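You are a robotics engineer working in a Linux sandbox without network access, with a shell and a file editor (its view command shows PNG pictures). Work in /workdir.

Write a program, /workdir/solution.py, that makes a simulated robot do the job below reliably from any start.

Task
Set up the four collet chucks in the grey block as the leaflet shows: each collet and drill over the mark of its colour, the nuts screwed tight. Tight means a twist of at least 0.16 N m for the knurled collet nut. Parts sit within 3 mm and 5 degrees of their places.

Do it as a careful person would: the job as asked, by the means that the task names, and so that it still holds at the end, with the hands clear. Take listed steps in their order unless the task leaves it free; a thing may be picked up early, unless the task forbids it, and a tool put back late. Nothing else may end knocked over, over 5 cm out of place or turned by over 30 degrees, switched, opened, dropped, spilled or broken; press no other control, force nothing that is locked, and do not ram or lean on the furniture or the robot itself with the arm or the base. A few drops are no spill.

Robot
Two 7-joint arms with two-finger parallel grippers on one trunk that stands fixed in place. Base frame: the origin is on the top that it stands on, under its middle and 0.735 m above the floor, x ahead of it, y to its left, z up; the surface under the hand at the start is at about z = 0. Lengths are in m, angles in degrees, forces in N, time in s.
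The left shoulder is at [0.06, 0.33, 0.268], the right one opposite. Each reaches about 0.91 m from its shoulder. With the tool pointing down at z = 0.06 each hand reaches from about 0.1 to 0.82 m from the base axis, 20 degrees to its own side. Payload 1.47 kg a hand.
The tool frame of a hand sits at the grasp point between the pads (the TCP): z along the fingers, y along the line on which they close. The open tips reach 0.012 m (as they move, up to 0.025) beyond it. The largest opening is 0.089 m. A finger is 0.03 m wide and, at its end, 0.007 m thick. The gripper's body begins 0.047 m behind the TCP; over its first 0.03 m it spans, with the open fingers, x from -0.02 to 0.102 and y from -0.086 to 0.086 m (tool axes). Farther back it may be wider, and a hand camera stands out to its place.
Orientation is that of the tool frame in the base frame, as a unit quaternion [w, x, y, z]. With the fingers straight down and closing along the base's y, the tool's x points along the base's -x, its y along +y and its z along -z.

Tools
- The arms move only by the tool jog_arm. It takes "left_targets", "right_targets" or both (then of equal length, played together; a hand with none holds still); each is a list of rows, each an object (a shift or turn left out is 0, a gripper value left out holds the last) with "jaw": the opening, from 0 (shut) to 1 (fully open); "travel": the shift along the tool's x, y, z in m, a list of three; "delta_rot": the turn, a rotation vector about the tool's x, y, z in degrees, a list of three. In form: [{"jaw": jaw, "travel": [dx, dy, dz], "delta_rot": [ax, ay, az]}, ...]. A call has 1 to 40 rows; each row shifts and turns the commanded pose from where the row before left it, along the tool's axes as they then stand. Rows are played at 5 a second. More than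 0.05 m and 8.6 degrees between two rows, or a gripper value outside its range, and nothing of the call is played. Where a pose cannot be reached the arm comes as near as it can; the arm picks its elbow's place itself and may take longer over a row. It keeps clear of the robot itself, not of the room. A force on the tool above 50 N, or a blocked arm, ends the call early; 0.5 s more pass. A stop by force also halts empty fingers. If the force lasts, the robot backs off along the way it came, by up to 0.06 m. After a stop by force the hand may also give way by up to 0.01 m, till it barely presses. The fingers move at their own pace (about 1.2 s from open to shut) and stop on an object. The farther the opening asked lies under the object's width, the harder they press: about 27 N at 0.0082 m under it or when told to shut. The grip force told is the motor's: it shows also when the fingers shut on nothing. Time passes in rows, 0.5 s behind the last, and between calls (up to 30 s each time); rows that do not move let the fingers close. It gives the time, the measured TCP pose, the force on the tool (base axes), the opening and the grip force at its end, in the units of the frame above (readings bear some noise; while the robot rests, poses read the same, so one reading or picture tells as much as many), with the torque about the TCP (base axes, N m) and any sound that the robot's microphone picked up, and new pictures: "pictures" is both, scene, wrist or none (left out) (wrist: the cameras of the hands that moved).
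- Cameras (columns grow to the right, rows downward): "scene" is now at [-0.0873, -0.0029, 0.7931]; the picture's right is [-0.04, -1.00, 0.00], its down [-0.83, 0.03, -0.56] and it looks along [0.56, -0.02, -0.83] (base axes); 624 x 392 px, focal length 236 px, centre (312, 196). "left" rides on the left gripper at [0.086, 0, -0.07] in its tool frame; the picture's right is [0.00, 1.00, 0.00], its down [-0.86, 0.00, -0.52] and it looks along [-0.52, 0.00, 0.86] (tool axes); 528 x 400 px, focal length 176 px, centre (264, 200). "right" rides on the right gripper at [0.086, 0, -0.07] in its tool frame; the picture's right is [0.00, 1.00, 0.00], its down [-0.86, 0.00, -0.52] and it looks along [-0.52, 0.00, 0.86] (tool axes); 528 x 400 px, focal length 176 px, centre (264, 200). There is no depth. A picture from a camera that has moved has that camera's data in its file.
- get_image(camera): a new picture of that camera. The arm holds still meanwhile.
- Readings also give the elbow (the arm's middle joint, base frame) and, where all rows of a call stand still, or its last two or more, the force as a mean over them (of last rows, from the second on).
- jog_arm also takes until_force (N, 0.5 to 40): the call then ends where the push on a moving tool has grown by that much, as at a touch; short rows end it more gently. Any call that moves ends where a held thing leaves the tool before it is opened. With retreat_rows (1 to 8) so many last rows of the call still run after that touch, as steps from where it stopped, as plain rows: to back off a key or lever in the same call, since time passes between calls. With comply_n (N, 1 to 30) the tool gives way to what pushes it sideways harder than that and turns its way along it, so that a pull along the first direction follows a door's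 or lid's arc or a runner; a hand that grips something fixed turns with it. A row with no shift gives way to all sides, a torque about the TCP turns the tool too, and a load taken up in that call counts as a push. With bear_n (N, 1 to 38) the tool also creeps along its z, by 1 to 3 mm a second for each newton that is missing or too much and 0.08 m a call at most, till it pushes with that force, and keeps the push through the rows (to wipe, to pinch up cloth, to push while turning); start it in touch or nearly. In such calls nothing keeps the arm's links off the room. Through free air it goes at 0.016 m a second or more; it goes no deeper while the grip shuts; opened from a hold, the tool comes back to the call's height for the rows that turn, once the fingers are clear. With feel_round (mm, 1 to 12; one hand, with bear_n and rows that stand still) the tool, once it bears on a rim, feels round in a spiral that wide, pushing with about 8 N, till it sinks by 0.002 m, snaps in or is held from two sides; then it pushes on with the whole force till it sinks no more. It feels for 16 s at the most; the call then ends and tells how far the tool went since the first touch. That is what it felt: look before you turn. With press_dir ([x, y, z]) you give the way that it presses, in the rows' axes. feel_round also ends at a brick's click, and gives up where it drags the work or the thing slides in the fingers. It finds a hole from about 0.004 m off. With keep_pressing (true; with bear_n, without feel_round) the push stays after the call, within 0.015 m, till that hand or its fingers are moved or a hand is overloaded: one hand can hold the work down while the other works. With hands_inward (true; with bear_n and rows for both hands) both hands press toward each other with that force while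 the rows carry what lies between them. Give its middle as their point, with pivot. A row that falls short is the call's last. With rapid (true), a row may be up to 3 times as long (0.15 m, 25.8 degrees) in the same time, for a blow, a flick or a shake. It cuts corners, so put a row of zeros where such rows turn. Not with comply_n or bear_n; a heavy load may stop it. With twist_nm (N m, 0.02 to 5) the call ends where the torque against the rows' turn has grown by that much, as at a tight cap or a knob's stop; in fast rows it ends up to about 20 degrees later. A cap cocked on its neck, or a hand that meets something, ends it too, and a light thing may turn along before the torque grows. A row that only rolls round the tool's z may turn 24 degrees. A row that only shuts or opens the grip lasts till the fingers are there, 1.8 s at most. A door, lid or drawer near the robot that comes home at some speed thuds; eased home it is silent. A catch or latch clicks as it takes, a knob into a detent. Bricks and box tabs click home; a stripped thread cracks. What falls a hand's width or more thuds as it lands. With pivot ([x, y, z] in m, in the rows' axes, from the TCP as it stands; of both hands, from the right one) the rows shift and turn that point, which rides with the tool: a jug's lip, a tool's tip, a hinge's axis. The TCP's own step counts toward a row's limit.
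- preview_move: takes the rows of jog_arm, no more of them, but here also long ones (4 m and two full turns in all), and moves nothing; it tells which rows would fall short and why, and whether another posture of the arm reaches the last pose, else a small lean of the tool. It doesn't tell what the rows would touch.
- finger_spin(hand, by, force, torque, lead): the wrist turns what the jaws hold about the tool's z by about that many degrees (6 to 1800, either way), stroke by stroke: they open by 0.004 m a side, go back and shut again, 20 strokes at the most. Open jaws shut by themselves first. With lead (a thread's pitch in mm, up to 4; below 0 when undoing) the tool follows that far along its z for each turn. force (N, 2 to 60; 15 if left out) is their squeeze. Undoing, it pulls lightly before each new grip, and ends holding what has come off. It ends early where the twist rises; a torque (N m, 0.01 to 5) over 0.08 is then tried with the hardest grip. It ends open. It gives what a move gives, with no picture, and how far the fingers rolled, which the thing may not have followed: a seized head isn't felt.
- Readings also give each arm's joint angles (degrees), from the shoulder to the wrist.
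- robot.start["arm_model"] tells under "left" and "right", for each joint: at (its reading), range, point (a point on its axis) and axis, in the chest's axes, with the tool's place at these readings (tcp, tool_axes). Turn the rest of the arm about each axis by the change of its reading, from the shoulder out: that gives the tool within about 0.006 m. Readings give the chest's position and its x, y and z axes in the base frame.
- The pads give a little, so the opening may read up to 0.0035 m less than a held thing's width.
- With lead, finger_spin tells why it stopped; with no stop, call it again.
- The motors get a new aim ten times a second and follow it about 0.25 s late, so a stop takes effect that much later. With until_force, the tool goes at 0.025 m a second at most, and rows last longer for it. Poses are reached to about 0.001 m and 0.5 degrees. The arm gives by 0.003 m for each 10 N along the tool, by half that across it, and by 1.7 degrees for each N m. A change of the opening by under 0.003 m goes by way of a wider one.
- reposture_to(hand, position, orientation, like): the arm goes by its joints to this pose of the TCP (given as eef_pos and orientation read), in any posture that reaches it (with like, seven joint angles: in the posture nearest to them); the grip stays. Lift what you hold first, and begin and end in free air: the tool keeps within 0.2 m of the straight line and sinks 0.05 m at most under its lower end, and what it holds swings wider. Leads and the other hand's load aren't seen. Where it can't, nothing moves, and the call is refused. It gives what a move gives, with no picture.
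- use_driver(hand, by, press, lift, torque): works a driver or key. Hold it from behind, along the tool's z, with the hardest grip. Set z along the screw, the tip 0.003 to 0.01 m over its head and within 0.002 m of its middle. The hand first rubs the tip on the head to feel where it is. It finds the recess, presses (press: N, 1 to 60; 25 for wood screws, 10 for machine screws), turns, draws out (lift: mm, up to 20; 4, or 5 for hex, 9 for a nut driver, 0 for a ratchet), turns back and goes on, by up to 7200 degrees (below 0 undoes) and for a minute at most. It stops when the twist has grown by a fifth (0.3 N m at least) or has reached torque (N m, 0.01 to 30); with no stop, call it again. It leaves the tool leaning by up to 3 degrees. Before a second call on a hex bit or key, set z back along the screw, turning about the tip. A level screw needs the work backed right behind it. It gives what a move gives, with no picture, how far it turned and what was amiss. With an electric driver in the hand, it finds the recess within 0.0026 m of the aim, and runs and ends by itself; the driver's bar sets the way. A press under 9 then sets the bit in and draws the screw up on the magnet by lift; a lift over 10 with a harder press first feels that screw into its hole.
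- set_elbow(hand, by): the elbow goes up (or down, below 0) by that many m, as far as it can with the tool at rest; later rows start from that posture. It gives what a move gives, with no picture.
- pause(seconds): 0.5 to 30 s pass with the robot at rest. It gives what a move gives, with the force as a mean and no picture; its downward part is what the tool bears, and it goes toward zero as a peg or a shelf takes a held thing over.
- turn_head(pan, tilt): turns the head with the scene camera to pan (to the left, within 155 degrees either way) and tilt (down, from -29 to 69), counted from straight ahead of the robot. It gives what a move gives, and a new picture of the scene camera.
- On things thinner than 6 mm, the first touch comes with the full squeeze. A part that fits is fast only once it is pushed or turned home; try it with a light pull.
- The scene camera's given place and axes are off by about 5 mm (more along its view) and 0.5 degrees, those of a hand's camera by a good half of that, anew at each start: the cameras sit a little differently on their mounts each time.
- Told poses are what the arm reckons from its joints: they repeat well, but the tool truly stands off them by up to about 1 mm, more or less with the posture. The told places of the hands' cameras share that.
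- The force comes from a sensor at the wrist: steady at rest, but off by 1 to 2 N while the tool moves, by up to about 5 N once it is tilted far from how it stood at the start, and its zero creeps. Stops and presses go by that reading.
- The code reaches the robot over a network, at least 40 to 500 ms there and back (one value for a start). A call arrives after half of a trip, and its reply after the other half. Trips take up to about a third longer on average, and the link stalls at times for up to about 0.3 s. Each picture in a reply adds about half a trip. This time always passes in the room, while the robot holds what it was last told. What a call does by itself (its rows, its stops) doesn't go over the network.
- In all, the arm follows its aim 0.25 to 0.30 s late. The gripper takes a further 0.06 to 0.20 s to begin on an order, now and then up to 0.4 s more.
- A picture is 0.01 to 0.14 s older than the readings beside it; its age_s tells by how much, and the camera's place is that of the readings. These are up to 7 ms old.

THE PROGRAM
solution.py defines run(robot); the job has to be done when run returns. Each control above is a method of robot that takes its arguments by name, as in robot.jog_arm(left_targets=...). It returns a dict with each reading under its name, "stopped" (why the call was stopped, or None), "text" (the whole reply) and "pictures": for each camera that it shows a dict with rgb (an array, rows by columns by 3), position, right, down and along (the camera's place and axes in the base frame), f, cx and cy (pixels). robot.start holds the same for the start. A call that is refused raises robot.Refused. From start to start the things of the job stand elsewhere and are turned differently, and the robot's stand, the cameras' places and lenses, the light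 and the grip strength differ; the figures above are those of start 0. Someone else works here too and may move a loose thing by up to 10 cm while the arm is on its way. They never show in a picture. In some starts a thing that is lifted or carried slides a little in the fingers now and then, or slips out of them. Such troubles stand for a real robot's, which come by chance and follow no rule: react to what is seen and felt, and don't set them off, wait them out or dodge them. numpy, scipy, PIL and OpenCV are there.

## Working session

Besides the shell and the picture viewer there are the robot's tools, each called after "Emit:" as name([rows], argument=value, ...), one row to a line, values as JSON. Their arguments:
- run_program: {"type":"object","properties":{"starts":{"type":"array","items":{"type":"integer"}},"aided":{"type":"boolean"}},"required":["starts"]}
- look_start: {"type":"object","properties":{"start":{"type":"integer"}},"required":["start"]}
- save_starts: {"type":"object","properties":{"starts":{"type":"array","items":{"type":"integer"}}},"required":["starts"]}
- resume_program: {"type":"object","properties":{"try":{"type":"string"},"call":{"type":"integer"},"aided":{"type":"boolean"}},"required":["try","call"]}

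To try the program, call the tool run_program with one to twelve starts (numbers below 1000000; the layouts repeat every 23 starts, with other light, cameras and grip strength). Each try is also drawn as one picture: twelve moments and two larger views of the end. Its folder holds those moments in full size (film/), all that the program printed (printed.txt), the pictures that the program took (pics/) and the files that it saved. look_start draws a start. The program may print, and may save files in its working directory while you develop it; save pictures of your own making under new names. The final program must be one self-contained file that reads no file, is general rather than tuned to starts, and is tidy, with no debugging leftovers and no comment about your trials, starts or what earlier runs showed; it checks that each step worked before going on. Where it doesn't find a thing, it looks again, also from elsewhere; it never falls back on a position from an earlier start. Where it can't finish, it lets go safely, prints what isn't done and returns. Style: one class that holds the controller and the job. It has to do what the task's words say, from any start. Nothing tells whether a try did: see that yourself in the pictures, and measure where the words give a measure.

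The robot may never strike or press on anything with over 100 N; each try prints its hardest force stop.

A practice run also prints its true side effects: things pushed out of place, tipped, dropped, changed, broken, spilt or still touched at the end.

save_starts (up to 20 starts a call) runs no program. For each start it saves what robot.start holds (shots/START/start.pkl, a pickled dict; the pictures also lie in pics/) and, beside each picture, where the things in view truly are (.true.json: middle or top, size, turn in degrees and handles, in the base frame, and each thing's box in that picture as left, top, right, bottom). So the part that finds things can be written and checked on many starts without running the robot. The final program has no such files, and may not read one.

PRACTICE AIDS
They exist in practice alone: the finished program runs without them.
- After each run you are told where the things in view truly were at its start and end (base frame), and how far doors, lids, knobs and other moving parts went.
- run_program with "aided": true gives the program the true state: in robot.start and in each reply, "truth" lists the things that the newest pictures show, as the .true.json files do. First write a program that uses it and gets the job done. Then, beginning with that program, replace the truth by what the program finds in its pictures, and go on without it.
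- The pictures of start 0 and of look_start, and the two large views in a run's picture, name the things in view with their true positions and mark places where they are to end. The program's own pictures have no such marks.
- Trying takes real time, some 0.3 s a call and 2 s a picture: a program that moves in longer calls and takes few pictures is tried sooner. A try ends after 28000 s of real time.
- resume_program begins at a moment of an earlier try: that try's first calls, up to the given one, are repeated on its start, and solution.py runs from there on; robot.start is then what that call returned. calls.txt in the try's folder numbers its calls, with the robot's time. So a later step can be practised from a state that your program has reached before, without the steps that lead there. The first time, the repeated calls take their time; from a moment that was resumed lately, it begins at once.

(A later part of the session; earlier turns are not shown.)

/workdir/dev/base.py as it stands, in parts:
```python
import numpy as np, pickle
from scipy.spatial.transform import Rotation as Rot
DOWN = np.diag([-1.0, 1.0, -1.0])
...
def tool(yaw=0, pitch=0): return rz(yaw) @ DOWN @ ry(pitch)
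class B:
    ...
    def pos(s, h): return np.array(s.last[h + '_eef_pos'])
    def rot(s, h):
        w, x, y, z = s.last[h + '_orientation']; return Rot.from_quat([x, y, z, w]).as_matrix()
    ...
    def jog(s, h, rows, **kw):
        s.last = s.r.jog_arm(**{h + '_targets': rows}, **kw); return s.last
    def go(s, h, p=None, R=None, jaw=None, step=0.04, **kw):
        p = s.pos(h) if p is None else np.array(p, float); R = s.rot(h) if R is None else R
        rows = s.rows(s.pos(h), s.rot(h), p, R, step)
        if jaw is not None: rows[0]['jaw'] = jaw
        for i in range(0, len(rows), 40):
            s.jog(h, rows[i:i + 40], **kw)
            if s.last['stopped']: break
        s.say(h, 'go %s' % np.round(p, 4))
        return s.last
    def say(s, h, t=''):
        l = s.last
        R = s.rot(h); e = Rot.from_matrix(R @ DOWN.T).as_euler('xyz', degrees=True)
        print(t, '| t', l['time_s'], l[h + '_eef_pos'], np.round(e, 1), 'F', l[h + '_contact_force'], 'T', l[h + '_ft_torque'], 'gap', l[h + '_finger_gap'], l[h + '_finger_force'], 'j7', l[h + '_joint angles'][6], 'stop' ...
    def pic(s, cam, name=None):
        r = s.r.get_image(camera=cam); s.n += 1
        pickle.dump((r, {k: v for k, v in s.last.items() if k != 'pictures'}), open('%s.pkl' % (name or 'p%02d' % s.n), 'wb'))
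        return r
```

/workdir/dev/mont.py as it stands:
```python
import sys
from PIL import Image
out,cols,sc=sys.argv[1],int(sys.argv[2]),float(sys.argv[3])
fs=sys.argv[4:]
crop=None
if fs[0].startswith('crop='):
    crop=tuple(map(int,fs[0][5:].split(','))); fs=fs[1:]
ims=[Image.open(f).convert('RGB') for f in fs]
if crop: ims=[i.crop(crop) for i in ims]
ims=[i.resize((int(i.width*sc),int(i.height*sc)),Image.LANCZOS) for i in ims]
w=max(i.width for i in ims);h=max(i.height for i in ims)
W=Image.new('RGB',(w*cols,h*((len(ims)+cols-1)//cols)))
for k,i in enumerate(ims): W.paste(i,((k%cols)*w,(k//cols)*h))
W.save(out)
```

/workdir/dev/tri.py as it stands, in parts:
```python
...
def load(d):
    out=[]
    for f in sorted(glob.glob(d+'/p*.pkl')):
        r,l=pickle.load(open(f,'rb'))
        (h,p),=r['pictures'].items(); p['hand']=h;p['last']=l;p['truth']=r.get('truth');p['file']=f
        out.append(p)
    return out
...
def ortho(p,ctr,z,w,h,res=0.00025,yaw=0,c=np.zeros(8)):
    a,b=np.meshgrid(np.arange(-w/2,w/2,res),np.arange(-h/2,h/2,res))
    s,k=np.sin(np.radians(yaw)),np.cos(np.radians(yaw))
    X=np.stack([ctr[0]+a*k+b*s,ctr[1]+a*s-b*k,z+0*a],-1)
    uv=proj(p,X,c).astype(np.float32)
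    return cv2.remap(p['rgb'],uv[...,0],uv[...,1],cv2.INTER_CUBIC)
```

View /workdir/pics/a.png

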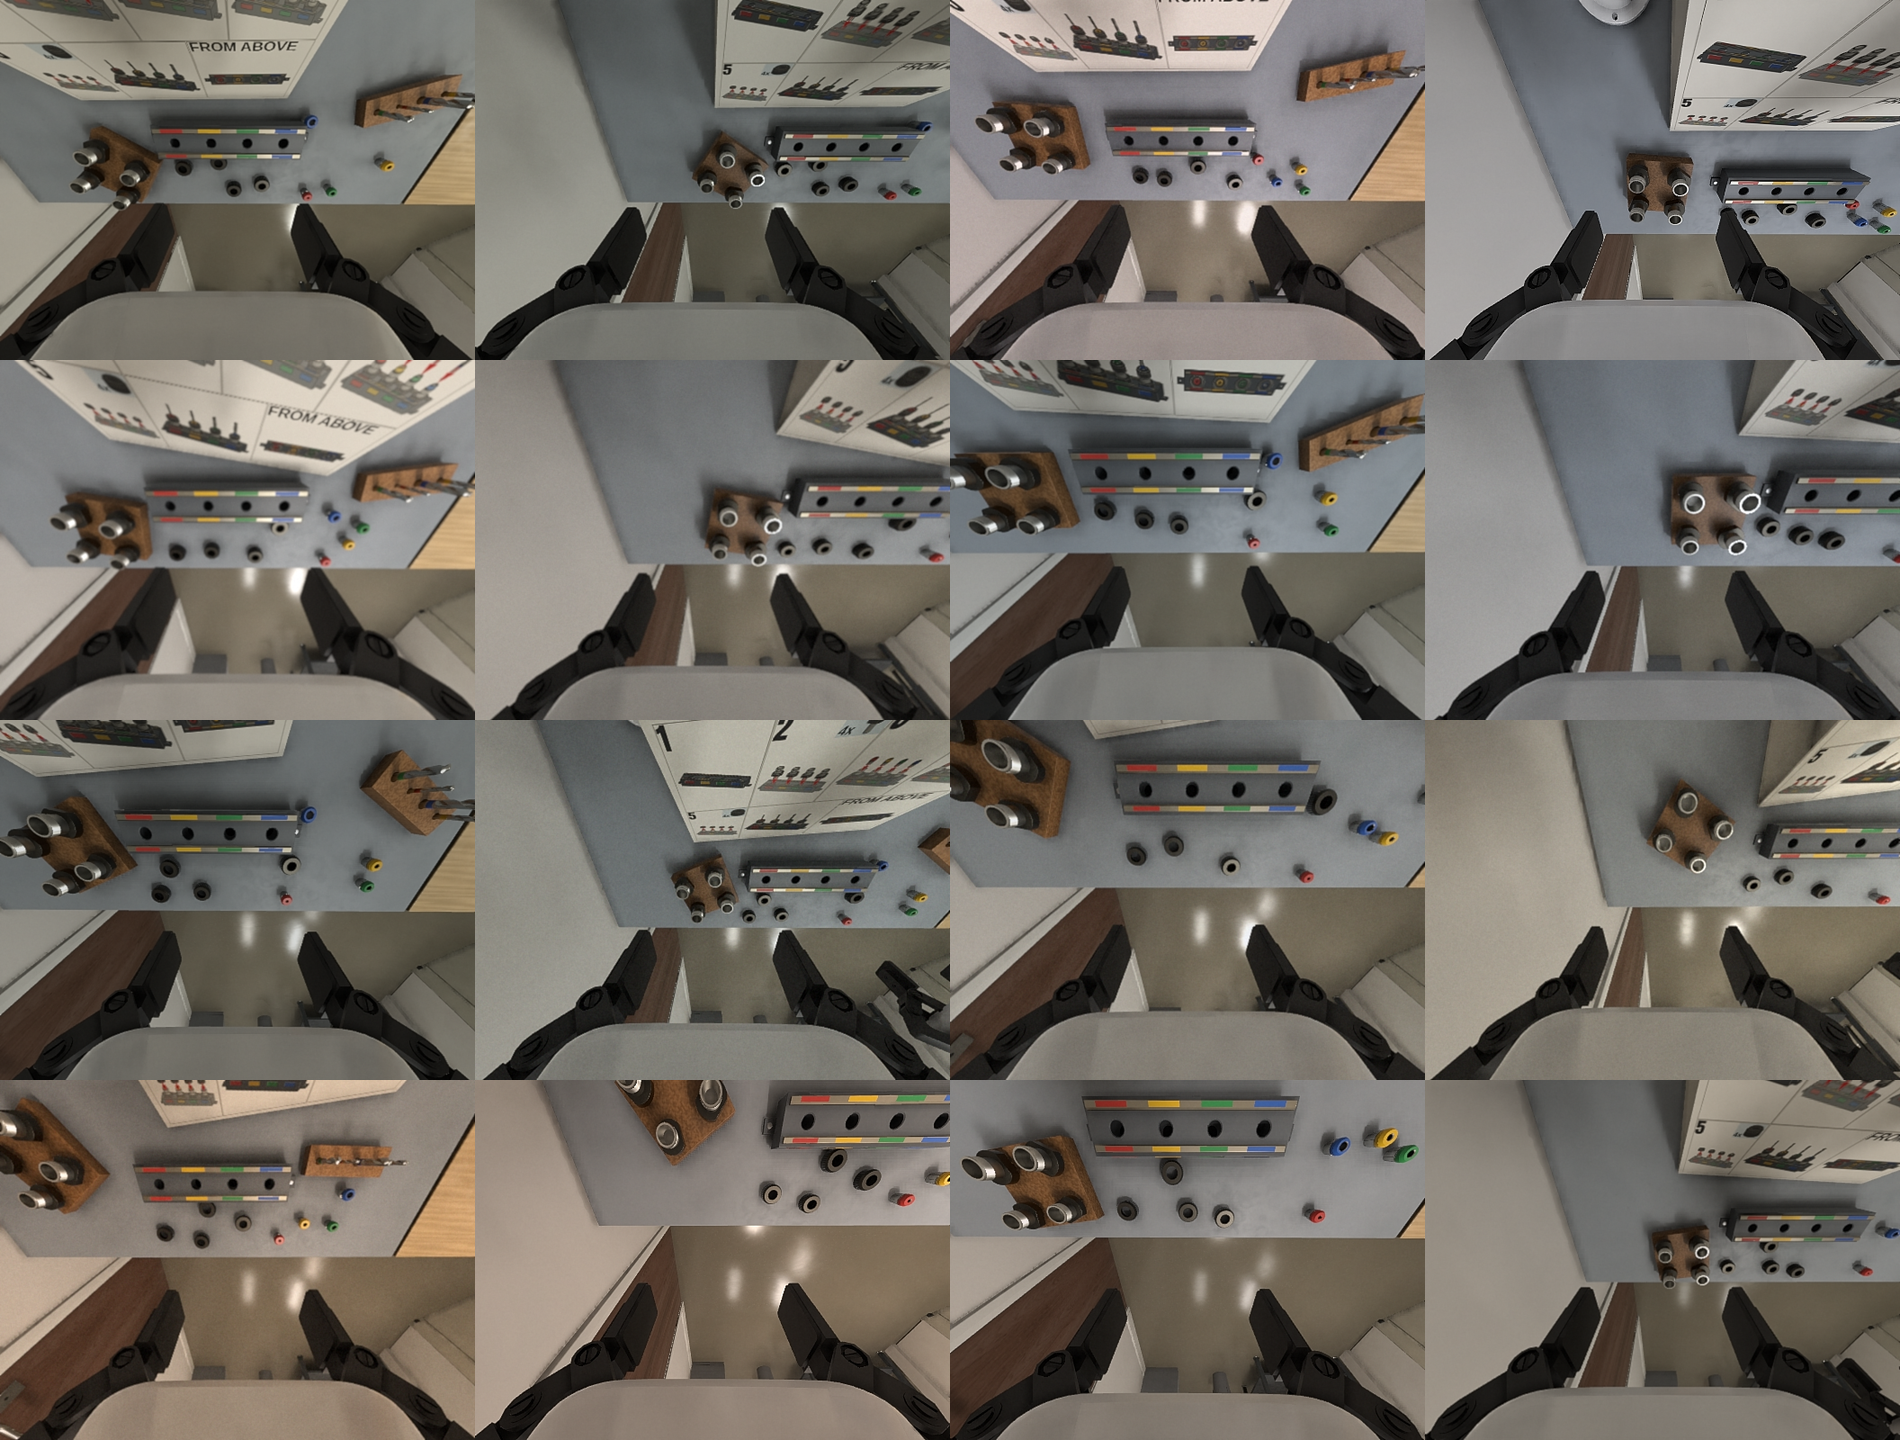

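```bash
cd /workdir; python - <<'E'
s=open('dev/base.py').read()
s=s.replace("""        s.last = s.r.jog_arm(**{h + '_targets': rows}, **kw); return s.last""","""        s.last = s.r.jog_arm(**{h + '_targets': rows}, **kw)
        if s.last['stopped'] and 'blocked' in s.last['stopped']: print(s.last['text']); raise SystemError('blocked')
        return s.last
    def extra(s):
        for l in s.last['text'].split('\\n'):
            if not l.startswith(('left_', 'right_', 'chest', 'head', 'time_s', 'left joints allow', 'right joints allow')): print('    >', l)
    def grip(s, h, w):
        s.jog(h, [{'jaw': w / 0.0888}]); s.say(h, 'grip %.4f' % w)
    def fine(s, h, p, R, n=3):
        for i in range(n):
            s.go(h, p, R)
            if np.linalg.norm(s.pos(h) - p) < 0.0003: break""")
s=s.replace("""l.get('sound', ''))""","""l.get('sound', '')); s.extra()""").replace("import numpy as np, pickle","import numpy as np, pickle\nnp.set_printoptions(suppress=True)")
open('dev/base.py','w').write(s)
E
cat dev/base.py > solution.py; cat >> solution.py <<'E'
def run(robot):
    b = B(robot); h='right'
    for y in (-30,-60,-120,-180):
        b.go(h,None,tool(y)); print(b.last['right_elbow'],b.last['right_joint angles'])
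    b.go(h,[0.40,-0.26,0.16],tool(180)); b.pic(h); print(b.last['right_elbow'],b.last['right_joint angles'])
    for y in (120,180,240):
        b.go(h,[0.41,-0.06,0.16],tool(y)) if y==120 else None
        if y==120:
            pass
    b.go(h,[0.496,-0.284,0.14],tool(184)); b.pic(h)
    for i in range(4): b.go(h,[0.496,-0.284,0.12],tool(184))
    b.pic(h)
    for d in (0.0003,0.0003,0.0003,-0.0003,-0.0003,-0.0003):
        b.jog(h,[{'travel':[d,0,0]}]); b.say(h,'step')
    b.last=robot.pause(seconds=2); b.say(h,'pause')
    b.grip(h,0.05); b.pic(h)
    b.fine(h,[0.496,-0.284,0.092],tool(184)); b.pic(h)
    b.grip(h,0); b.pic(h)
    b.go(h,[0.496,-0.284,0.15],tool(184),step=0.015); b.pic(h)
    b.go(h,[0.4075,-0.0703,0.15],tool(180)); r=b.pic(h); print([t for t in r['truth'] if t['name']=='collet chuck'][0])
    b.go(h,[0.4075,-0.0703,0.15],tool(90)); r=b.pic(h); print([t for t in r['truth'] if t['name']=='collet chuck'][0]); print(b.last['right_elbow'],b.last['right_joint angles'])
    b.go('left',[0.41,0.2,0.2],tool(270))
    b.go('left',[0.41,0.02,0.10],tool(270,-40)); b.pic('left')
    b.go('left',[0.41,0.06,0.10],tool(270,-20)); b.pic('left')
    b.fine(h,[0.4075,-0.0703,0.135],tool(90)); b.pic(h); b.pic('left')
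    b.go(h,[0.4075,-0.0703,0.09],tool(90),until_force=6); r=b.pic(h); b.pic('left'); print([t for t in r['truth'] if t['name']=='collet chuck'][0])
E
python - <<'E'
s=open('/workdir/solution.py').read()
s=s.replace("""    for y in (120,180,240):
        b.go(h,[0.41,-0.06,0.16],tool(y)) if y==120 else None
        if y==120:
            pass
""","""    b.go('left',[0.42,0.3,0.27],tool(170))
    b.go(h,[0.41,0.04,0.16],tool(120))
    for y in (45,90,135,180,225,270):
        b.go(h,[0.41,0.04,0.11],tool(y)); b.pic(h); print(b.last['right_elbow'],b.last['right_joint angles'])
    b.go(h,[0.41,0.04,0.16],tool(200))
""")
open('/workdir/solution.py','w').write(s)
E
```

```text
(no output)
```

Emit:
run_program(starts=[0], aided=true)

```text
start 0: the program ran to its end; ended at 84 s after 62 calls; force stops 0; side effects: chuck is still touched; picture: runs/006_start0/film.png
truly, at the start (base frame, m): collet chuck middle [0.496, -0.284, 0.048], turned -176.0 degrees; six millimetre collet middle [0.476, 0.22, 0.018], turned 105.0 degrees; six millimetre drill middle [0.377, 0.282, 0.05], turned 116.0 degrees; collet chuck middle [0.462, -0.207, 0.048], turned 134.0 degrees; eight millimetre collet middle [0.539, 0.255, 0.018], turned 128.0 degrees; eight millimetre drill middle [0.343, 0.351, 0.053], turned 116.0 degrees; collet chuck middle [0.422, -0.316, 0.048], turned -146.0 degrees; ten millimetre collet middle [0.537, 0.426, 0.018], turned 56.0 degrees; ten millimetre drill middle [0.394, 0.248, 0.056], turned 116.0 degrees; collet chuck middle [0.389, -0.24, 0.048], turned 79.0 degrees; twelve millimetre collet middle [0.536, 0.309, 0.018], turned 114.0 degrees; twelve millimetre drill middle [0.36, 0.317, 0.059], turned 116.0 degrees; knurled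 collet nut middle [0.538, -0.102, 0.012], turned 16.0 degrees; knurled collet nut middle [0.482, -0.032, 0.012], turned 26.0 degrees; knurled collet nut middle [0.543, 0.04, 0.012], turned -29.0 degrees; knurled collet nut middle [0.556, 0.148, 0.012], turned 22.0 degrees
truly, at the end (base frame, m): collet chuck middle [0.407, -0.084, 0.09], turned 76.0 degrees; six millimetre collet middle [0.476, 0.22, 0.018], turned 105.0 degrees; collet chuck middle [0.462, -0.205, 0.048], turned 136.0 degrees; eight millimetre drill middle [0.343, 0.351, 0.053], turned 116.0 degrees; collet chuck middle [0.423, -0.315, 0.048], turned -145.0 degrees; ten millimetre collet middle [0.537, 0.426, 0.018], turned 56.0 degrees; ten millimetre drill middle [0.394, 0.248, 0.056], turned 116.0 degrees; collet chuck middle [0.388, -0.238, 0.048], turned 80.0 degrees; twelve millimetre drill middle [0.36, 0.317, 0.059], turned 116.0 degrees; knurled collet nut middle [0.538, -0.102, 0.012], turned 16.0 degrees; knurled collet nut middle [0.482, -0.032, 0.012], turned 26.0 degrees; knurled collet nut middle [0.543, 0.04, 0.012], turned -29.0 degrees; knurled collet nut middle [0.556, 0.148, 0.012], turned 22.0 degrees; chuck board middle [0.442, -0.26, 0.017], turned 115.0 degrees; leaflet middle [0.168, 0.01, 0.133], turned 88.0 degrees; drill block middle [0.369, 0.299, 0.016], turned 116.0 degrees
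0.4956, -0.2837, 0.0914] [   0.1    0.5 -175.9] F [-0.2, -0.4, 0.9] T [0.04, 0.06, 0.01] gap 0.0317 27.0 j7 -0.1 stop None 
go [ 0.496 -0.284  0.15 ] | t 63.0 [0.4963, -0.2844, 0.1493] [  -0.1   -0.1 -176.4] F [-0.2, -0.1, -3.6] T [0.01, -0.04, 0.0] gap 0.0317 27.1 j7 2.2 stop None 
go [ 0.4075 -0.0703  0.15  ] | t 65.5 [0.407, -0.0707, 0.1512] [  -0.2   -0.3 -179.5] F [0.2, 0.1, -3.8] T [-0.02, 0.08, 0.0] gap 0.0312 27.1 j7 35.8 stop None 
{'name': 'collet chuck', 'centre': [0.42, -0.071, 0.11], 'size': [0.05, 0.04, 0.086], 'yaw': 171.0, 'tilt': 22, 'foot_top_z': [0.06, 0.16]}
go [ 0.4075 -0.0703  0.15  ] | t 69.2 [0.4075, -0.0704, 0.1497] [-0.2 -0.2 90. ] F [0.1, -0.1, -3.7] T [0.05, 0.03, 0.01] gap 0.0312 26.6 j7 126.7 stop None 
{'name': 'collet chuck', 'centre': [0.407, -0.083, 0.108], 'size': [0.05, 0.04, 0.086], 'yaw': 81.0, 'tilt': 22, 'foot_top_z': [0.058, 0.158]}
[0.098, -0.3008, 0.562] [33.6, -1.0, 3.1, 132.0, 0.1, 48.8, 126.7]
go [0.41 0.2  0.2 ] | t 73.2 [0.4098, 0.2001, 0.2002] [ -0.2   0.1 -89.7] F [-0.3, 0.4, 0.2] T [-0.06, -0.03, -0.01] gap 0.0888 0.0 j7 101.6 stop None 
go [0.41 0.02 0.1 ] | t 75.3 [0.4093, 0.0203, 0.0996] [  0.2 -39.7 -90.1] F [-0.1, -0.3, 0.3] T [0.04, -0.01, 0.0] gap 0.0888 0.1 j7 59.4 stop None 
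go [0.41 0.06 0.1 ] | t 77.2 [0.4101, 0.0601, 0.1003] [ -0.2 -20.2 -90. ] F [-0.2, -0.3, 0.0] T [0.04, -0.04, 0.01] gap 0.0888 0.0 j7 94.7 stop None 
go [ 0.4075 -0.0703  0.135 ] | t 78.7 [0.408, -0.0701, 0.1351] [-0.2 -0.4 90.2] F [0.0, 0.3, -3.5] T [-0.01, -0.02, 0.01] gap 0.0312 27.0 j7 126.5 stop None 
go [ 0.4075 -0.0703  0.135 ] | t 79.8 [0.4077, -0.0705, 0.1346] [-0.2  0.1 90.2] F [0.2, 0.0, -3.7] T [0.03, 0.02, 0.02] gap 0.0312 27.2 j7 126.9 stop None 
go [ 0.4075 -0.0703  0.135 ] | t 80.8 [0.4071, -0.0709, 0.1355] [ 0.5  0.  90. ] F [0.0, -0.1, -3.9] T [0.06, 0.0, 0.0] gap 0.0312 27.0 j7 126.4 stop None 
go [ 0.4075 -0.0703  0.09  ] | t 83.2 [0.4068, -0.0702, 0.1296] [ 0.5  0.  90. ] F [0.0, -0.1, -3.9] T [0.05, 0.0, 0.01] gap 0.0307 27.5 j7 126.5 stop stopped in row 1 (right hand): the force on the tool changed by as much as was asked; the commanded pose now lies on the row's line, as far along as the tool got 
    > stopped in row 1 (right hand): the force on the tool changed by as much as was asked; the commanded pose now lies on the row's line, as far along as the tool got
{'name': 'collet chuck', 'centre': [0.407, -0.084, 0.089], 'size': [0.05, 0.04, 0.086], 'yaw': 76.0, 'tilt': 25, 'foot_top_z': [0.038, 0.141]}
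```

```bash
cd /workdir/runs/006_start0; cut -c1-175 printed.txt | head -48; ls pics/*.png | tr '\n' ' '; python /workdir/dev/mont.py /workdir/pics/a.png 3 1.2 $(ls pics/*.png | sed -n '4p;11p;14p;15p;16p;17p;19p;20p;24p')
```

```text
go [ 0.3732 -0.2736  0.3513] | t 1.6 [0.3733, -0.2732, 0.3513] [ -0.1  -0.  -29.9] F [-0.1, -0.2, 0.0] T [0.03, -0.01, 0.01] gap 0.0888 0.0 j7 -130.9 stop None 
[-0.03, -0.401, 0.543] [31.5, -32.2, -15.2, 124.9, -8.1, 86.5, -130.9]
go [ 0.3733 -0.2732  0.3513] | t 3.2 [0.3734, -0.274, 0.3513] [ -0.   -0.2 -60.1] F [0.1, -0.1, 0.1] T [0.01, 0.02, 0.01] gap 0.0888 0.0 j7 -103.8 stop None 
[-0.0352, -0.3841, 0.5452] [24.6, -31.5, -10.4, 125.0, -5.5, 86.1, -103.8]
go [ 0.3734 -0.274   0.3513] | t 5.7 [0.3735, -0.2733, 0.351] [  -0.1    0.2 -119.9] F [-0.1, -0.2, 0.3] T [0.05, -0.01, 0.01] gap 0.0888 0.1 j7 -49.5 stop None 
[-0.043, -0.3521, 0.5471] [11.4, -30.8, -0.9, 125.1, -0.2, 85.6, -49.5]
go [ 0.3735 -0.2733  0.351 ] | t 8.1 [0.3735, -0.2735, 0.3516] [ -0.1   0.2 179.9] F [0.0, -0.2, 0.1] T [0.03, -0.01, 0.0] gap 0.0888 0.0 j7 5.3 stop None 
[-0.048, -0.3192, 0.5449] [-1.8, -31.4, 8.6, 125.1, 4.6, 85.8, 5.3]
go [ 0.4  -0.26  0.16] | t 10.0 [0.3989, -0.2601, 0.1605] [  -0.1   -0.3 -180. ] F [0.0, -0.2, 0.7] T [0.03, 0.0, 0.01] gap 0.0888 0.0 j7 7.3 stop None 
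[0.0129, -0.318, 0.5621] [-1.0, -19.1, 12.3, 147.5, 5.3, 51.6, 7.3]
go [0.42 0.3  0.27] | t 15.7 [0.4203, 0.2998, 0.2691] [  0.1   0.2 170. ] F [-0.1, 0.0, 0.1] T [0.01, -0.02, -0.01] gap 0.0888 0.0 j7 -7.2 stop None 
go [0.41 0.04 0.16] | t 18.4 [0.41, 0.0406, 0.1584] [  0.1   0.2 119.9] F [0.2, 0.1, 0.2] T [-0.01, 0.03, 0.01] gap 0.0888 0.1 j7 114.2 stop None 
go [0.41 0.04 0.11] | t 21.4 [0.4104, 0.0395, 0.1109] [ 0.3 -0.2 45.2] F [-0.2, -0.1, 0.1] T [0.01, -0.04, 0.01] gap 0.0888 0.1 j7 174.7 stop None 
[0.1291, -0.2149, 0.534] [67.7, 17.0, -22.4, 117.4, 9.2, 47.0, 174.7]
go [0.41 0.04 0.11] | t 23.8 [0.4093, 0.0409, 0.1099] [ 0.1  0.2 90.1] F [0.1, 0.1, 0.2] T [0.0, 0.02, 0.01] gap 0.0888 0.0 j7 132.4 stop None 
[0.135, -0.2201, 0.5339] [61.6, 16.7, -15.7, 117.1, 6.0, 47.1, 132.4]
go [0.41 0.04 0.11] | t 26.2 [0.4105, 0.0393, 0.1094] [  0.2   0.2 135. ] F [-0.2, 0.1, 0.2] T [-0.01, -0.03, 0.0] gap 0.0888 0.1 j7 89.4 stop None 
[0.142, -0.226, 0.535] [55.4, 16.2, -9.3, 117.3, 3.2, 46.8, 89.4]
go [0.41 0.04 0.11] | t 28.7 [0.4094, 0.0401, 0.1099] [ -0.1   0.1 180. ] F [-0.1, -0.3, 0.2] T [0.04, -0.02, 0.01] gap 0.0888 0.1 j7 45.9 stop None 
[0.1472, -0.2331, 0.5359] [49.3, 15.9, -2.8, 117.6, 1.1, 46.5, 45.9]
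go [0.41 0.04 0.11] | t 31.2 [0.4104, 0.0396, 0.1101] [  -0.2    0.2 -135. ] F [0.0, -0.1, 0.4] T [0.01, 0.0, 0.02] gap 0.0888 0.1 j7 2.2 stop None 
[0.153, -0.238, 0.535] [43.1, 15.9, 3.5, 117.5, -1.2, 46.5, 2.2]
go [0.41 0.04 0.11] | t 33.7 [0.41, 0.0407, 0.11] [  0.   -0.2 -90.1] F [0.0, -0.3, 0.2] T [0.03, -0.01, 0.01] gap 0.0888 0.0 j7 -41.2 stop None 
[0.1569, -0.2402, 0.535] [40.2, 16.3, 6.9, 117.0, -2.9, 47.0, -41.2]
go [0.41 0.04 0.16] | t 36.8 [0.4103, 0.0398, 0.1608] [   0.     0.1 -160.2] F [0.3, 0.3, 0.5] T [-0.04, 0.04, 0.0] gap 0.0888 0.1 j7 26.9 stop None 
go [ 0.496 -0.284  0.14 ] | t 39.4 [0.4961, -0.2847, 0.14] [  -0.1   -0.1 -176. ] F [-0.3, -0.3, 0.7] T [0.03, -0.04, 0.0] gap 0.0888 0.0 j7 1.5 stop None 
go [ 0.496 -0.284  0.12 ] | t 40.9 [0.4967, -0.2829, 0.1197] [   0.1   -0.2 -175.9] F [0.2, 0.0, 0.5] T [0.0, 0.03, 0.01] gap 0.0888 0.0 j7 1.0 stop None 
go [ 0.496 -0.284  0.12 ] | t 42.0 [0.4956, -0.2842, 0.1198] [  -0.    -0.1 -175.9] F [0.2, -0.1, 0.2] T [0.01, 0.04, 0.01] gap 0.0888 0.0 j7 1.0 stop None 
go [ 0.496 -0.284  0.12 ] | t 43.0 [0.4956, -0.2842, 0.12] [   0.1    0.3 -175.9] F [-0.1, -0.1, 0.3] T [0.01, -0.01, 0.01] gap 0.0888 0.1 j7 1.2 stop None 
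go [ 0.496 -0.284  0.12 ] | t 44.1 [0.4966, -0.2843, 0.1202] [   0.1   -0.1 -176.4] F [-0.1, -0.2, -0.1] T [0.02, -0.02, 0.01] gap 0.0888 0.0 j7 1.4 stop None 
step | t 45.7 [0.4968, -0.2842, 0.1206] [  -0.    -0.1 -176.4] F [0.1, 0.0, 0.2] T [0.0, 0.0, 0.0] gap 0.0888 0.1 j7 1.5 stop None 
step | t 46.7 [0.4968, -0.2842, 0.1206] [  -0.    -0.1 -176.4] F [0.1, 0.2, 0.3] T [-0.02, 0.0, 0.0] gap 0.0888 0.0 j7 1.5 stop None 
step | t 47.8 [0.4979, -0.2842, 0.1203] [  -0.    -0.1 -176.4] F [0.0, -0.2, 0.1] T [0.01, -0.01, 0.01] gap 0.0888 0.1 j7 1.4 stop None 
step | t 48.8 [0.4966, -0.2843, 0.1203] [  -0.    -0.1 -176.4] F [-0.2, -0.2, 0.3] T [0.02, -0.03, 0.0] gap 0.0888 0.0 j7 1.5 stop None 
step | t 49.9 [0.4967, -0.2843, 0.1203] [  -0.    -0.1 -176.4] F [-0.1, -0.2, 0.4] T [0.02, -0.02, 0.01] gap 0.0888 0.0 j7 1.5 stop None 
step | t 50.9 [0.4967, -0.2843, 0.1203] [  -0.    -0.1 -176.4] F [0.0, -0.1, 0.3] T [0.01, -0.01, 0.01] gap 0.0888 0.1 j7 1.5 stop None 
pause | t 53.7 [0.4967, -0.2843, 0.1203] [  -0.    -0.1 -176.4] F [-0.1, 0.0, 0.4] T [0.0, -0.02, 0.01] gap 0.0888 0.1 j7 1.5 stop None 
grip 0.0500 | t 55.4 [0.4967, -0.2843, 0.1203] [  -0.    -0.1 -176.4] F [-0.3, -0.2, 0.3] T [0.01, -0.04, 0.01] gap 0.0499 0.1 j7 1.4 stop None 
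go [ 0.496 -0.284  0.092] | t 56.8 [0.4959, -0.2839, 0.0923] [  -0.    -0.1 -175.9] F [-0.1, 0.2, 0.6] T [-0.03, -0.01, 0.01] gap 0.0499 0.1 j7 -0.2 stop None 
go [ 0.496 -0.284  0.092] | t 57.9 [0.4958, -0.2839, 0.0924] [   0.     0.  -175.9] F [0.0, -0.3, 0.5] T [0.04, -0.01, 0.0] gap 0.0499 0.0 j7 -0.2 stop None 
go [ 0.496 -0.284  0.092] | t 58.9 [0.4958, -0.2837, 0.0912] [   0.     0.  -175.9] F [0.1, -0.2, 0.6] T [0.04, 0.01, 0.0] gap 0.0499 0.1 j7 -0.2 stop None 
grip 0.0000 | t 61.0 [0.4956, -0.2837, 0.0914] [   0.1    0.5 -175.9] F [-0.2, -0.4, 0.9] T [0.04, 0.06, 0.01] gap 0.0317 27.0 j7 -0.1 stop None 
go [ 0.496 -0.284  0.15 ] | t 63.0 [0.4963, -0.2844, 0.1493] [  -0.1   -0.1 -176.4] F [-0.2, -0.1, -3.6] T [0.01, -0.04, 0.0] gap 0.0317 27.1 j7 2.2 stop None 
go [ 0.4075 -0.0703  0.15  ] | t 65.5 [0.407, -0.0707, 0.1512] [  -0.2   -0.3 -179.5] F [0.2, 0.1, -3.8] T [-0.02, 0.08, 0.0] gap 0.0312 27.1 j7 35.8 stop None 
{'name': 'collet chuck', 'centre': [0.42, -0.071, 0.11], 'size': [0.05, 0.04, 0.086], 'yaw': 171.0, 'tilt': 22, 'foot_top_z': [0.06, 0.16]}
go [ 0.4075 -0.0703  0.15  ] | t 69.2 [0.4075, -0.0704, 0.1497] [-0.2 -0.2 90. ] F [0.1, -0.1, -3.7] T [0.05, 0.03, 0.01] gap 0.0312 26.6 j7 126.7 stop None 
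{'name': 'collet chuck', 'centre': [0.407, -0.083, 0.108], 'size': [0.05, 0.04, 0.086], 'yaw': 81.0, 'tilt': 22, 'foot_top_z': [0.058, 0.158]}
[0.098, -0.3008, 0.562] [33.6, -1.0, 3.1, 132.0, 0.1, 48.8, 126.7]
pics/000_left.png pics/000_right.png pics/000_scene.png pics/007_right.png pics/013_right.png pics/015_right.png pics/017_right.png pics/020_right.png pics/022_right.png pics/025_right.png pics/029_right.png pics/034_right.png pics/046_right.png pics/050_right.png pics/053_right.png pics/055_right.png pics/057_right.png pics/060_right.png pics/064_left.png pics/066_left.png pics/071_right.png pics/072_left.png pics/074_right.png pics/075_left.png 
```

View /workdir/pics/a.png

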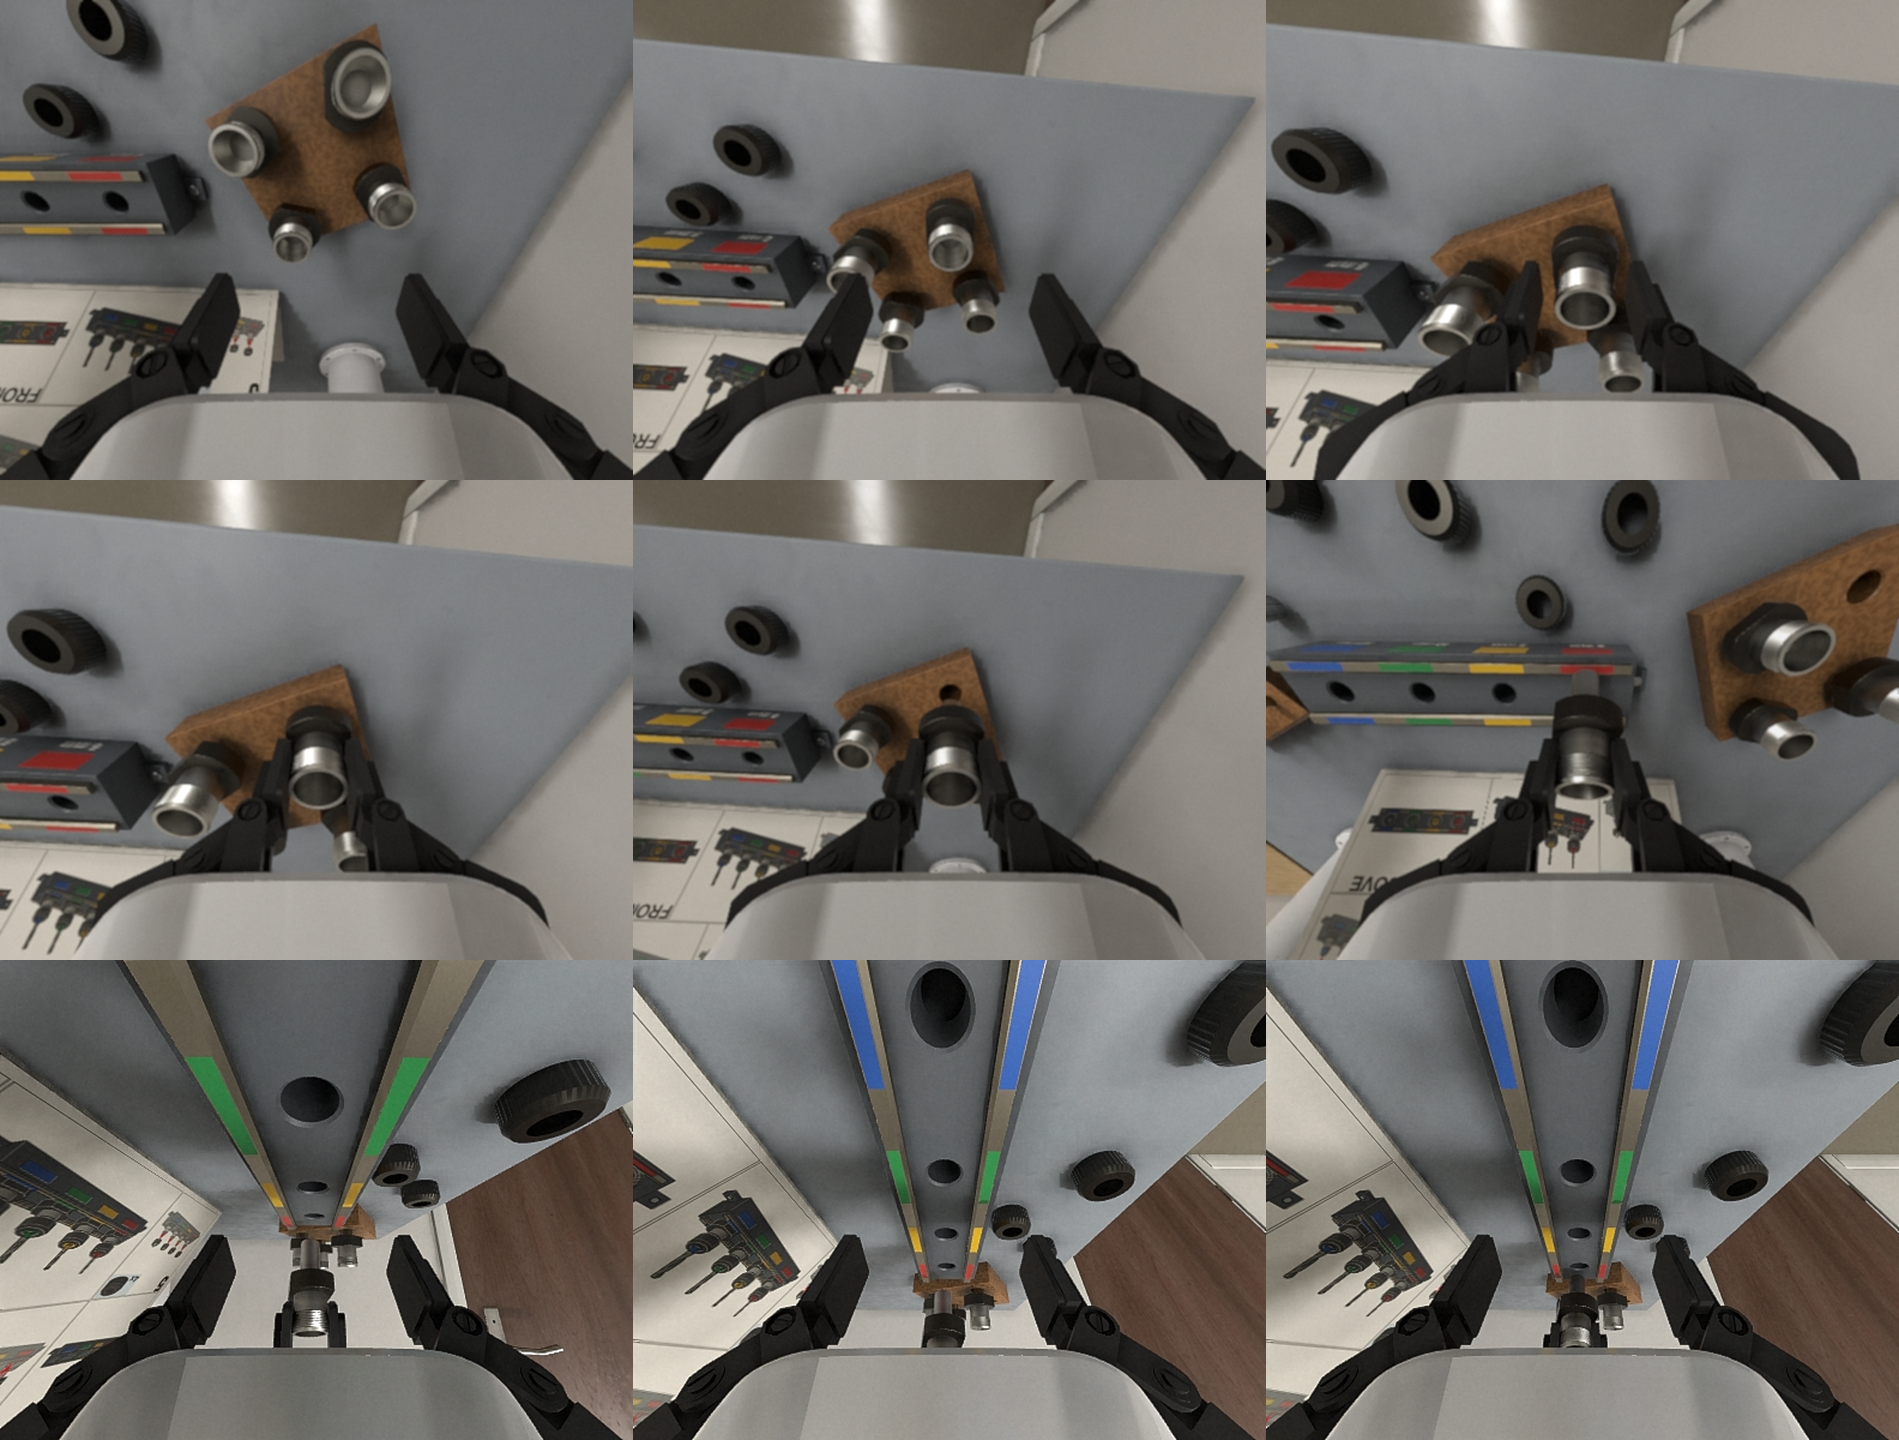

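```bash
cd /workdir; cat dev/base.py > solution.py; cat >> solution.py <<'E'
def run(robot):
    b = B(robot); h='left'
    b.go(h,[0.41,0.05,0.2],tool(160))
    def rec(t):
        p=b.pos(h); e=Rot.from_matrix(R0.T@b.rot(h)).as_rotvec(degrees=True); print(t,np.round(1000*R0.T@(p-p0),1),np.round(e,1),end=' ; ')
    p0=b.pos(h);R0=b.rot(h)
    c=0
    for d in [0.25]*12+[-0.25]*8:
        c+=d; b.jog(h,[{'travel':[d/1000,0,0]}]); rec(c)
    print()
    for d in [3.3,-3,3.3,-3,3.3,-3,3.3,-3]:
        c+=d; b.jog(h,[{'travel':[d/1000,0,0]}]); rec(round(c,2))
    print()
    c=0
    for d in [0.15]*8:
        c+=d; b.jog(h,[{'delta_rot':[0,d,0]}]); rec(round(c,2))
    print()
    for i in range(8):
        b.jog(h,[{'travel':[0.005,0,0]},{'travel':[0,0.005,0],'delta_rot':[0,0,6]},{'delta_rot':[0,0,-6]},{'travel':[-0.005,-0.005,0]}]); rec('loop')
    print()
    for y in (60,105,150,195,240,285):
        b.go(h,[0.41,0.04,0.11],tool(y)); b.pic(h)
    b.go(h,[0.43,0.04,0.11],tool(180))
    for w in (0.06,0.042,0.032,0.026,0.012,0.0):
        b.grip(h,w); b.pic(h)
    b.go(h,[0.43,0.43,0.15],tool(180))
    for w in (0.0,0.012,0.026,0.042,0.06):
        b.go(h,[0.43,0.43,0.035],tool(180),jaw=w/0.0888)
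        b.go(h,[0.43,0.43,0.005],tool(180),until_force=3,step=0.001)
    b.go(h,[0.43,0.43,0.15],tool(180))
E
cat > /tmp/a.py <<'E'
import sys; sys.path.insert(0,'/workdir/dev')
from tri import *
from PIL import Image
P=load('runs/005_start0');Q=load('runs/006_start0')
ims=[ortho(p,(0.4075,0.043),0.0465,0.36,0.09,0.0002,90) for p in (P[6],P[7],Q[4])]
Image.fromarray(np.vstack(ims)).save('pics/a.png')
E
python /tmp/a.py
```

```text
(no output)
```

Emit:
run_program(starts=[0], aided=true)

```text
start 0: the program ran to its end; ended at 117 s after 82 calls; force stops 0; side effects: none; picture: runs/007_start0/film.png
truly, at the start (base frame, m): collet chuck middle [0.496, -0.284, 0.048], turned -176.0 degrees; six millimetre collet middle [0.476, 0.22, 0.018], turned 105.0 degrees; six millimetre drill middle [0.377, 0.282, 0.05], turned 116.0 degrees; collet chuck middle [0.462, -0.207, 0.048], turned 134.0 degrees; eight millimetre collet middle [0.539, 0.255, 0.018], turned 128.0 degrees; eight millimetre drill middle [0.343, 0.351, 0.053], turned 116.0 degrees; collet chuck middle [0.422, -0.316, 0.048], turned -146.0 degrees; ten millimetre collet middle [0.537, 0.426, 0.018], turned 56.0 degrees; ten millimetre drill middle [0.394, 0.248, 0.056], turned 116.0 degrees; collet chuck middle [0.389, -0.24, 0.048], turned 79.0 degrees; twelve millimetre collet middle [0.536, 0.309, 0.018], turned 114.0 degrees; twelve millimetre drill middle [0.36, 0.317, 0.059], turned 116.0 degrees; knurled collet nut middle [0.538, -0.102, 0.012], turned 16.0 degrees; knurled collet nut middle [0.482, -0.032, 0.012], turned 26.0 degrees; knurled collet nut middle [0.543, 0.04, 0.012], turned -29.0 degrees; knurled collet nut middle [0.556, 0.148, 0.012], turned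 22.0 degrees
truly, at the end (base frame, m): collet chuck middle [0.496, -0.284, 0.048], turned -176.0 degrees; six millimetre collet middle [0.476, 0.22, 0.018], turned 105.0 degrees; collet chuck middle [0.462, -0.207, 0.048], turned 134.0 degrees; eight millimetre collet middle [0.539, 0.255, 0.018], turned 128.0 degrees; collet chuck middle [0.422, -0.316, 0.048], turned -146.0 degrees; ten millimetre collet middle [0.537, 0.426, 0.018], turned 56.0 degrees; ten millimetre drill middle [0.394, 0.248, 0.056], turned 116.0 degrees; collet chuck middle [0.389, -0.24, 0.048], turned 79.0 degrees; twelve millimetre collet middle [0.536, 0.309, 0.018], turned 114.0 degrees; twelve millimetre drill middle [0.36, 0.317, 0.059], turned 116.0 degrees; knurled collet nut middle [0.538, -0.102, 0.012], turned 16.0 degrees; knurled collet nut middle [0.482, -0.032, 0.012], turned 26.0 degrees; knurled collet nut middle [0.543, 0.04, 0.012], turned -29.0 degrees; knurled collet nut middle [0.556, 0.148, 0.012], turned 22.0 degrees; drill block middle [0.369, 0.299, 0.016], turned 116.0 degrees; chuck board middle [0.442, -0.262, 0.017], turned 114.0 degrees
.4305, 0.0255] [  -0.    -0.1 -179.9] F [-0.2, -0.2, 0.5] T [0.02, -0.02, -0.01] gap 0.012 0.1 j7 -20.3 stop stopped in row 12 (left hand): the force on the tool changed by as much as was asked; the commanded pose now lies on the row's line, as far along as the tool got 
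    > stopped in row 12 (left hand): the force on the tool changed by as much as was asked; the commanded pose now lies on the row's line, as far along as the tool got
go [0.43  0.43  0.035] | t 101.1 [0.4298, 0.4302, 0.0345] [  -0.    -0.1 -179.9] F [-0.2, -0.2, -0.1] T [0.02, -0.03, -0.01] gap 0.0259 0.2 j7 -19.1 stop None 
go [0.43  0.43  0.005] | t 104.3 [0.43, 0.4299, 0.0255] [   0.     0.  -179.9] F [0.0, 0.1, 0.5] T [0.0, -0.03, -0.01] gap 0.0259 0.0 j7 -20.2 stop stopped in row 12 (left hand): the force on the tool changed by as much as was asked; the commanded pose now lies on the row's line, as far along as the tool got 
    > stopped in row 12 (left hand): the force on the tool changed by as much as was asked; the commanded pose now lies on the row's line, as far along as the tool got
go [0.43  0.43  0.035] | t 105.9 [0.4299, 0.43, 0.0349] [  0.    0.  179.7] F [-0.2, 0.0, 0.0] T [0.0, -0.03, -0.01] gap 0.0419 0.0 j7 -19.5 stop None 
go [0.43  0.43  0.005] | t 109.3 [0.43, 0.4298, 0.0243] [  0.    0.  179.7] F [-0.3, -0.2, 0.6] T [0.02, -0.05, 0.0] gap 0.0419 0.0 j7 -20.8 stop stopped in row 13 (left hand): the force on the tool changed by as much as was asked; the commanded pose now lies on the row's line, as far along as the tool got 
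    > stopped in row 13 (left hand): the force on the tool changed by as much as was asked; the commanded pose now lies on the row's line, as far along as the tool got
go [0.43  0.43  0.035] | t 110.9 [0.4297, 0.4306, 0.0351] [   0.     0.  -179.8] F [-0.5, -0.2, -0.1] T [0.02, -0.08, -0.01] gap 0.06 0.0 j7 -19.0 stop None 
go [0.43  0.43  0.005] | t 114.9 [0.43, 0.4301, 0.0213] [   0.     0.  -179.8] F [-0.5, -0.4, 0.6] T [0.03, -0.05, -0.01] gap 0.06 0.0 j7 -20.7 stop stopped in row 16 (left hand): the force on the tool changed by as much as was asked; the commanded pose now lies on the row's line, as far along as the tool got 
    > stopped in row 16 (left hand): the force on the tool changed by as much as was asked; the commanded pose now lies on the row's line, as far along as the tool got
go [0.43 0.43 0.15] | t 116.5 [0.4297, 0.4306, 0.1503] [   0.     0.2 -179.8] F [-0.4, -0.4, 0.0] T [0.06, -0.08, -0.01] gap 0.06 0.1 j7 -11.0 stop None
```

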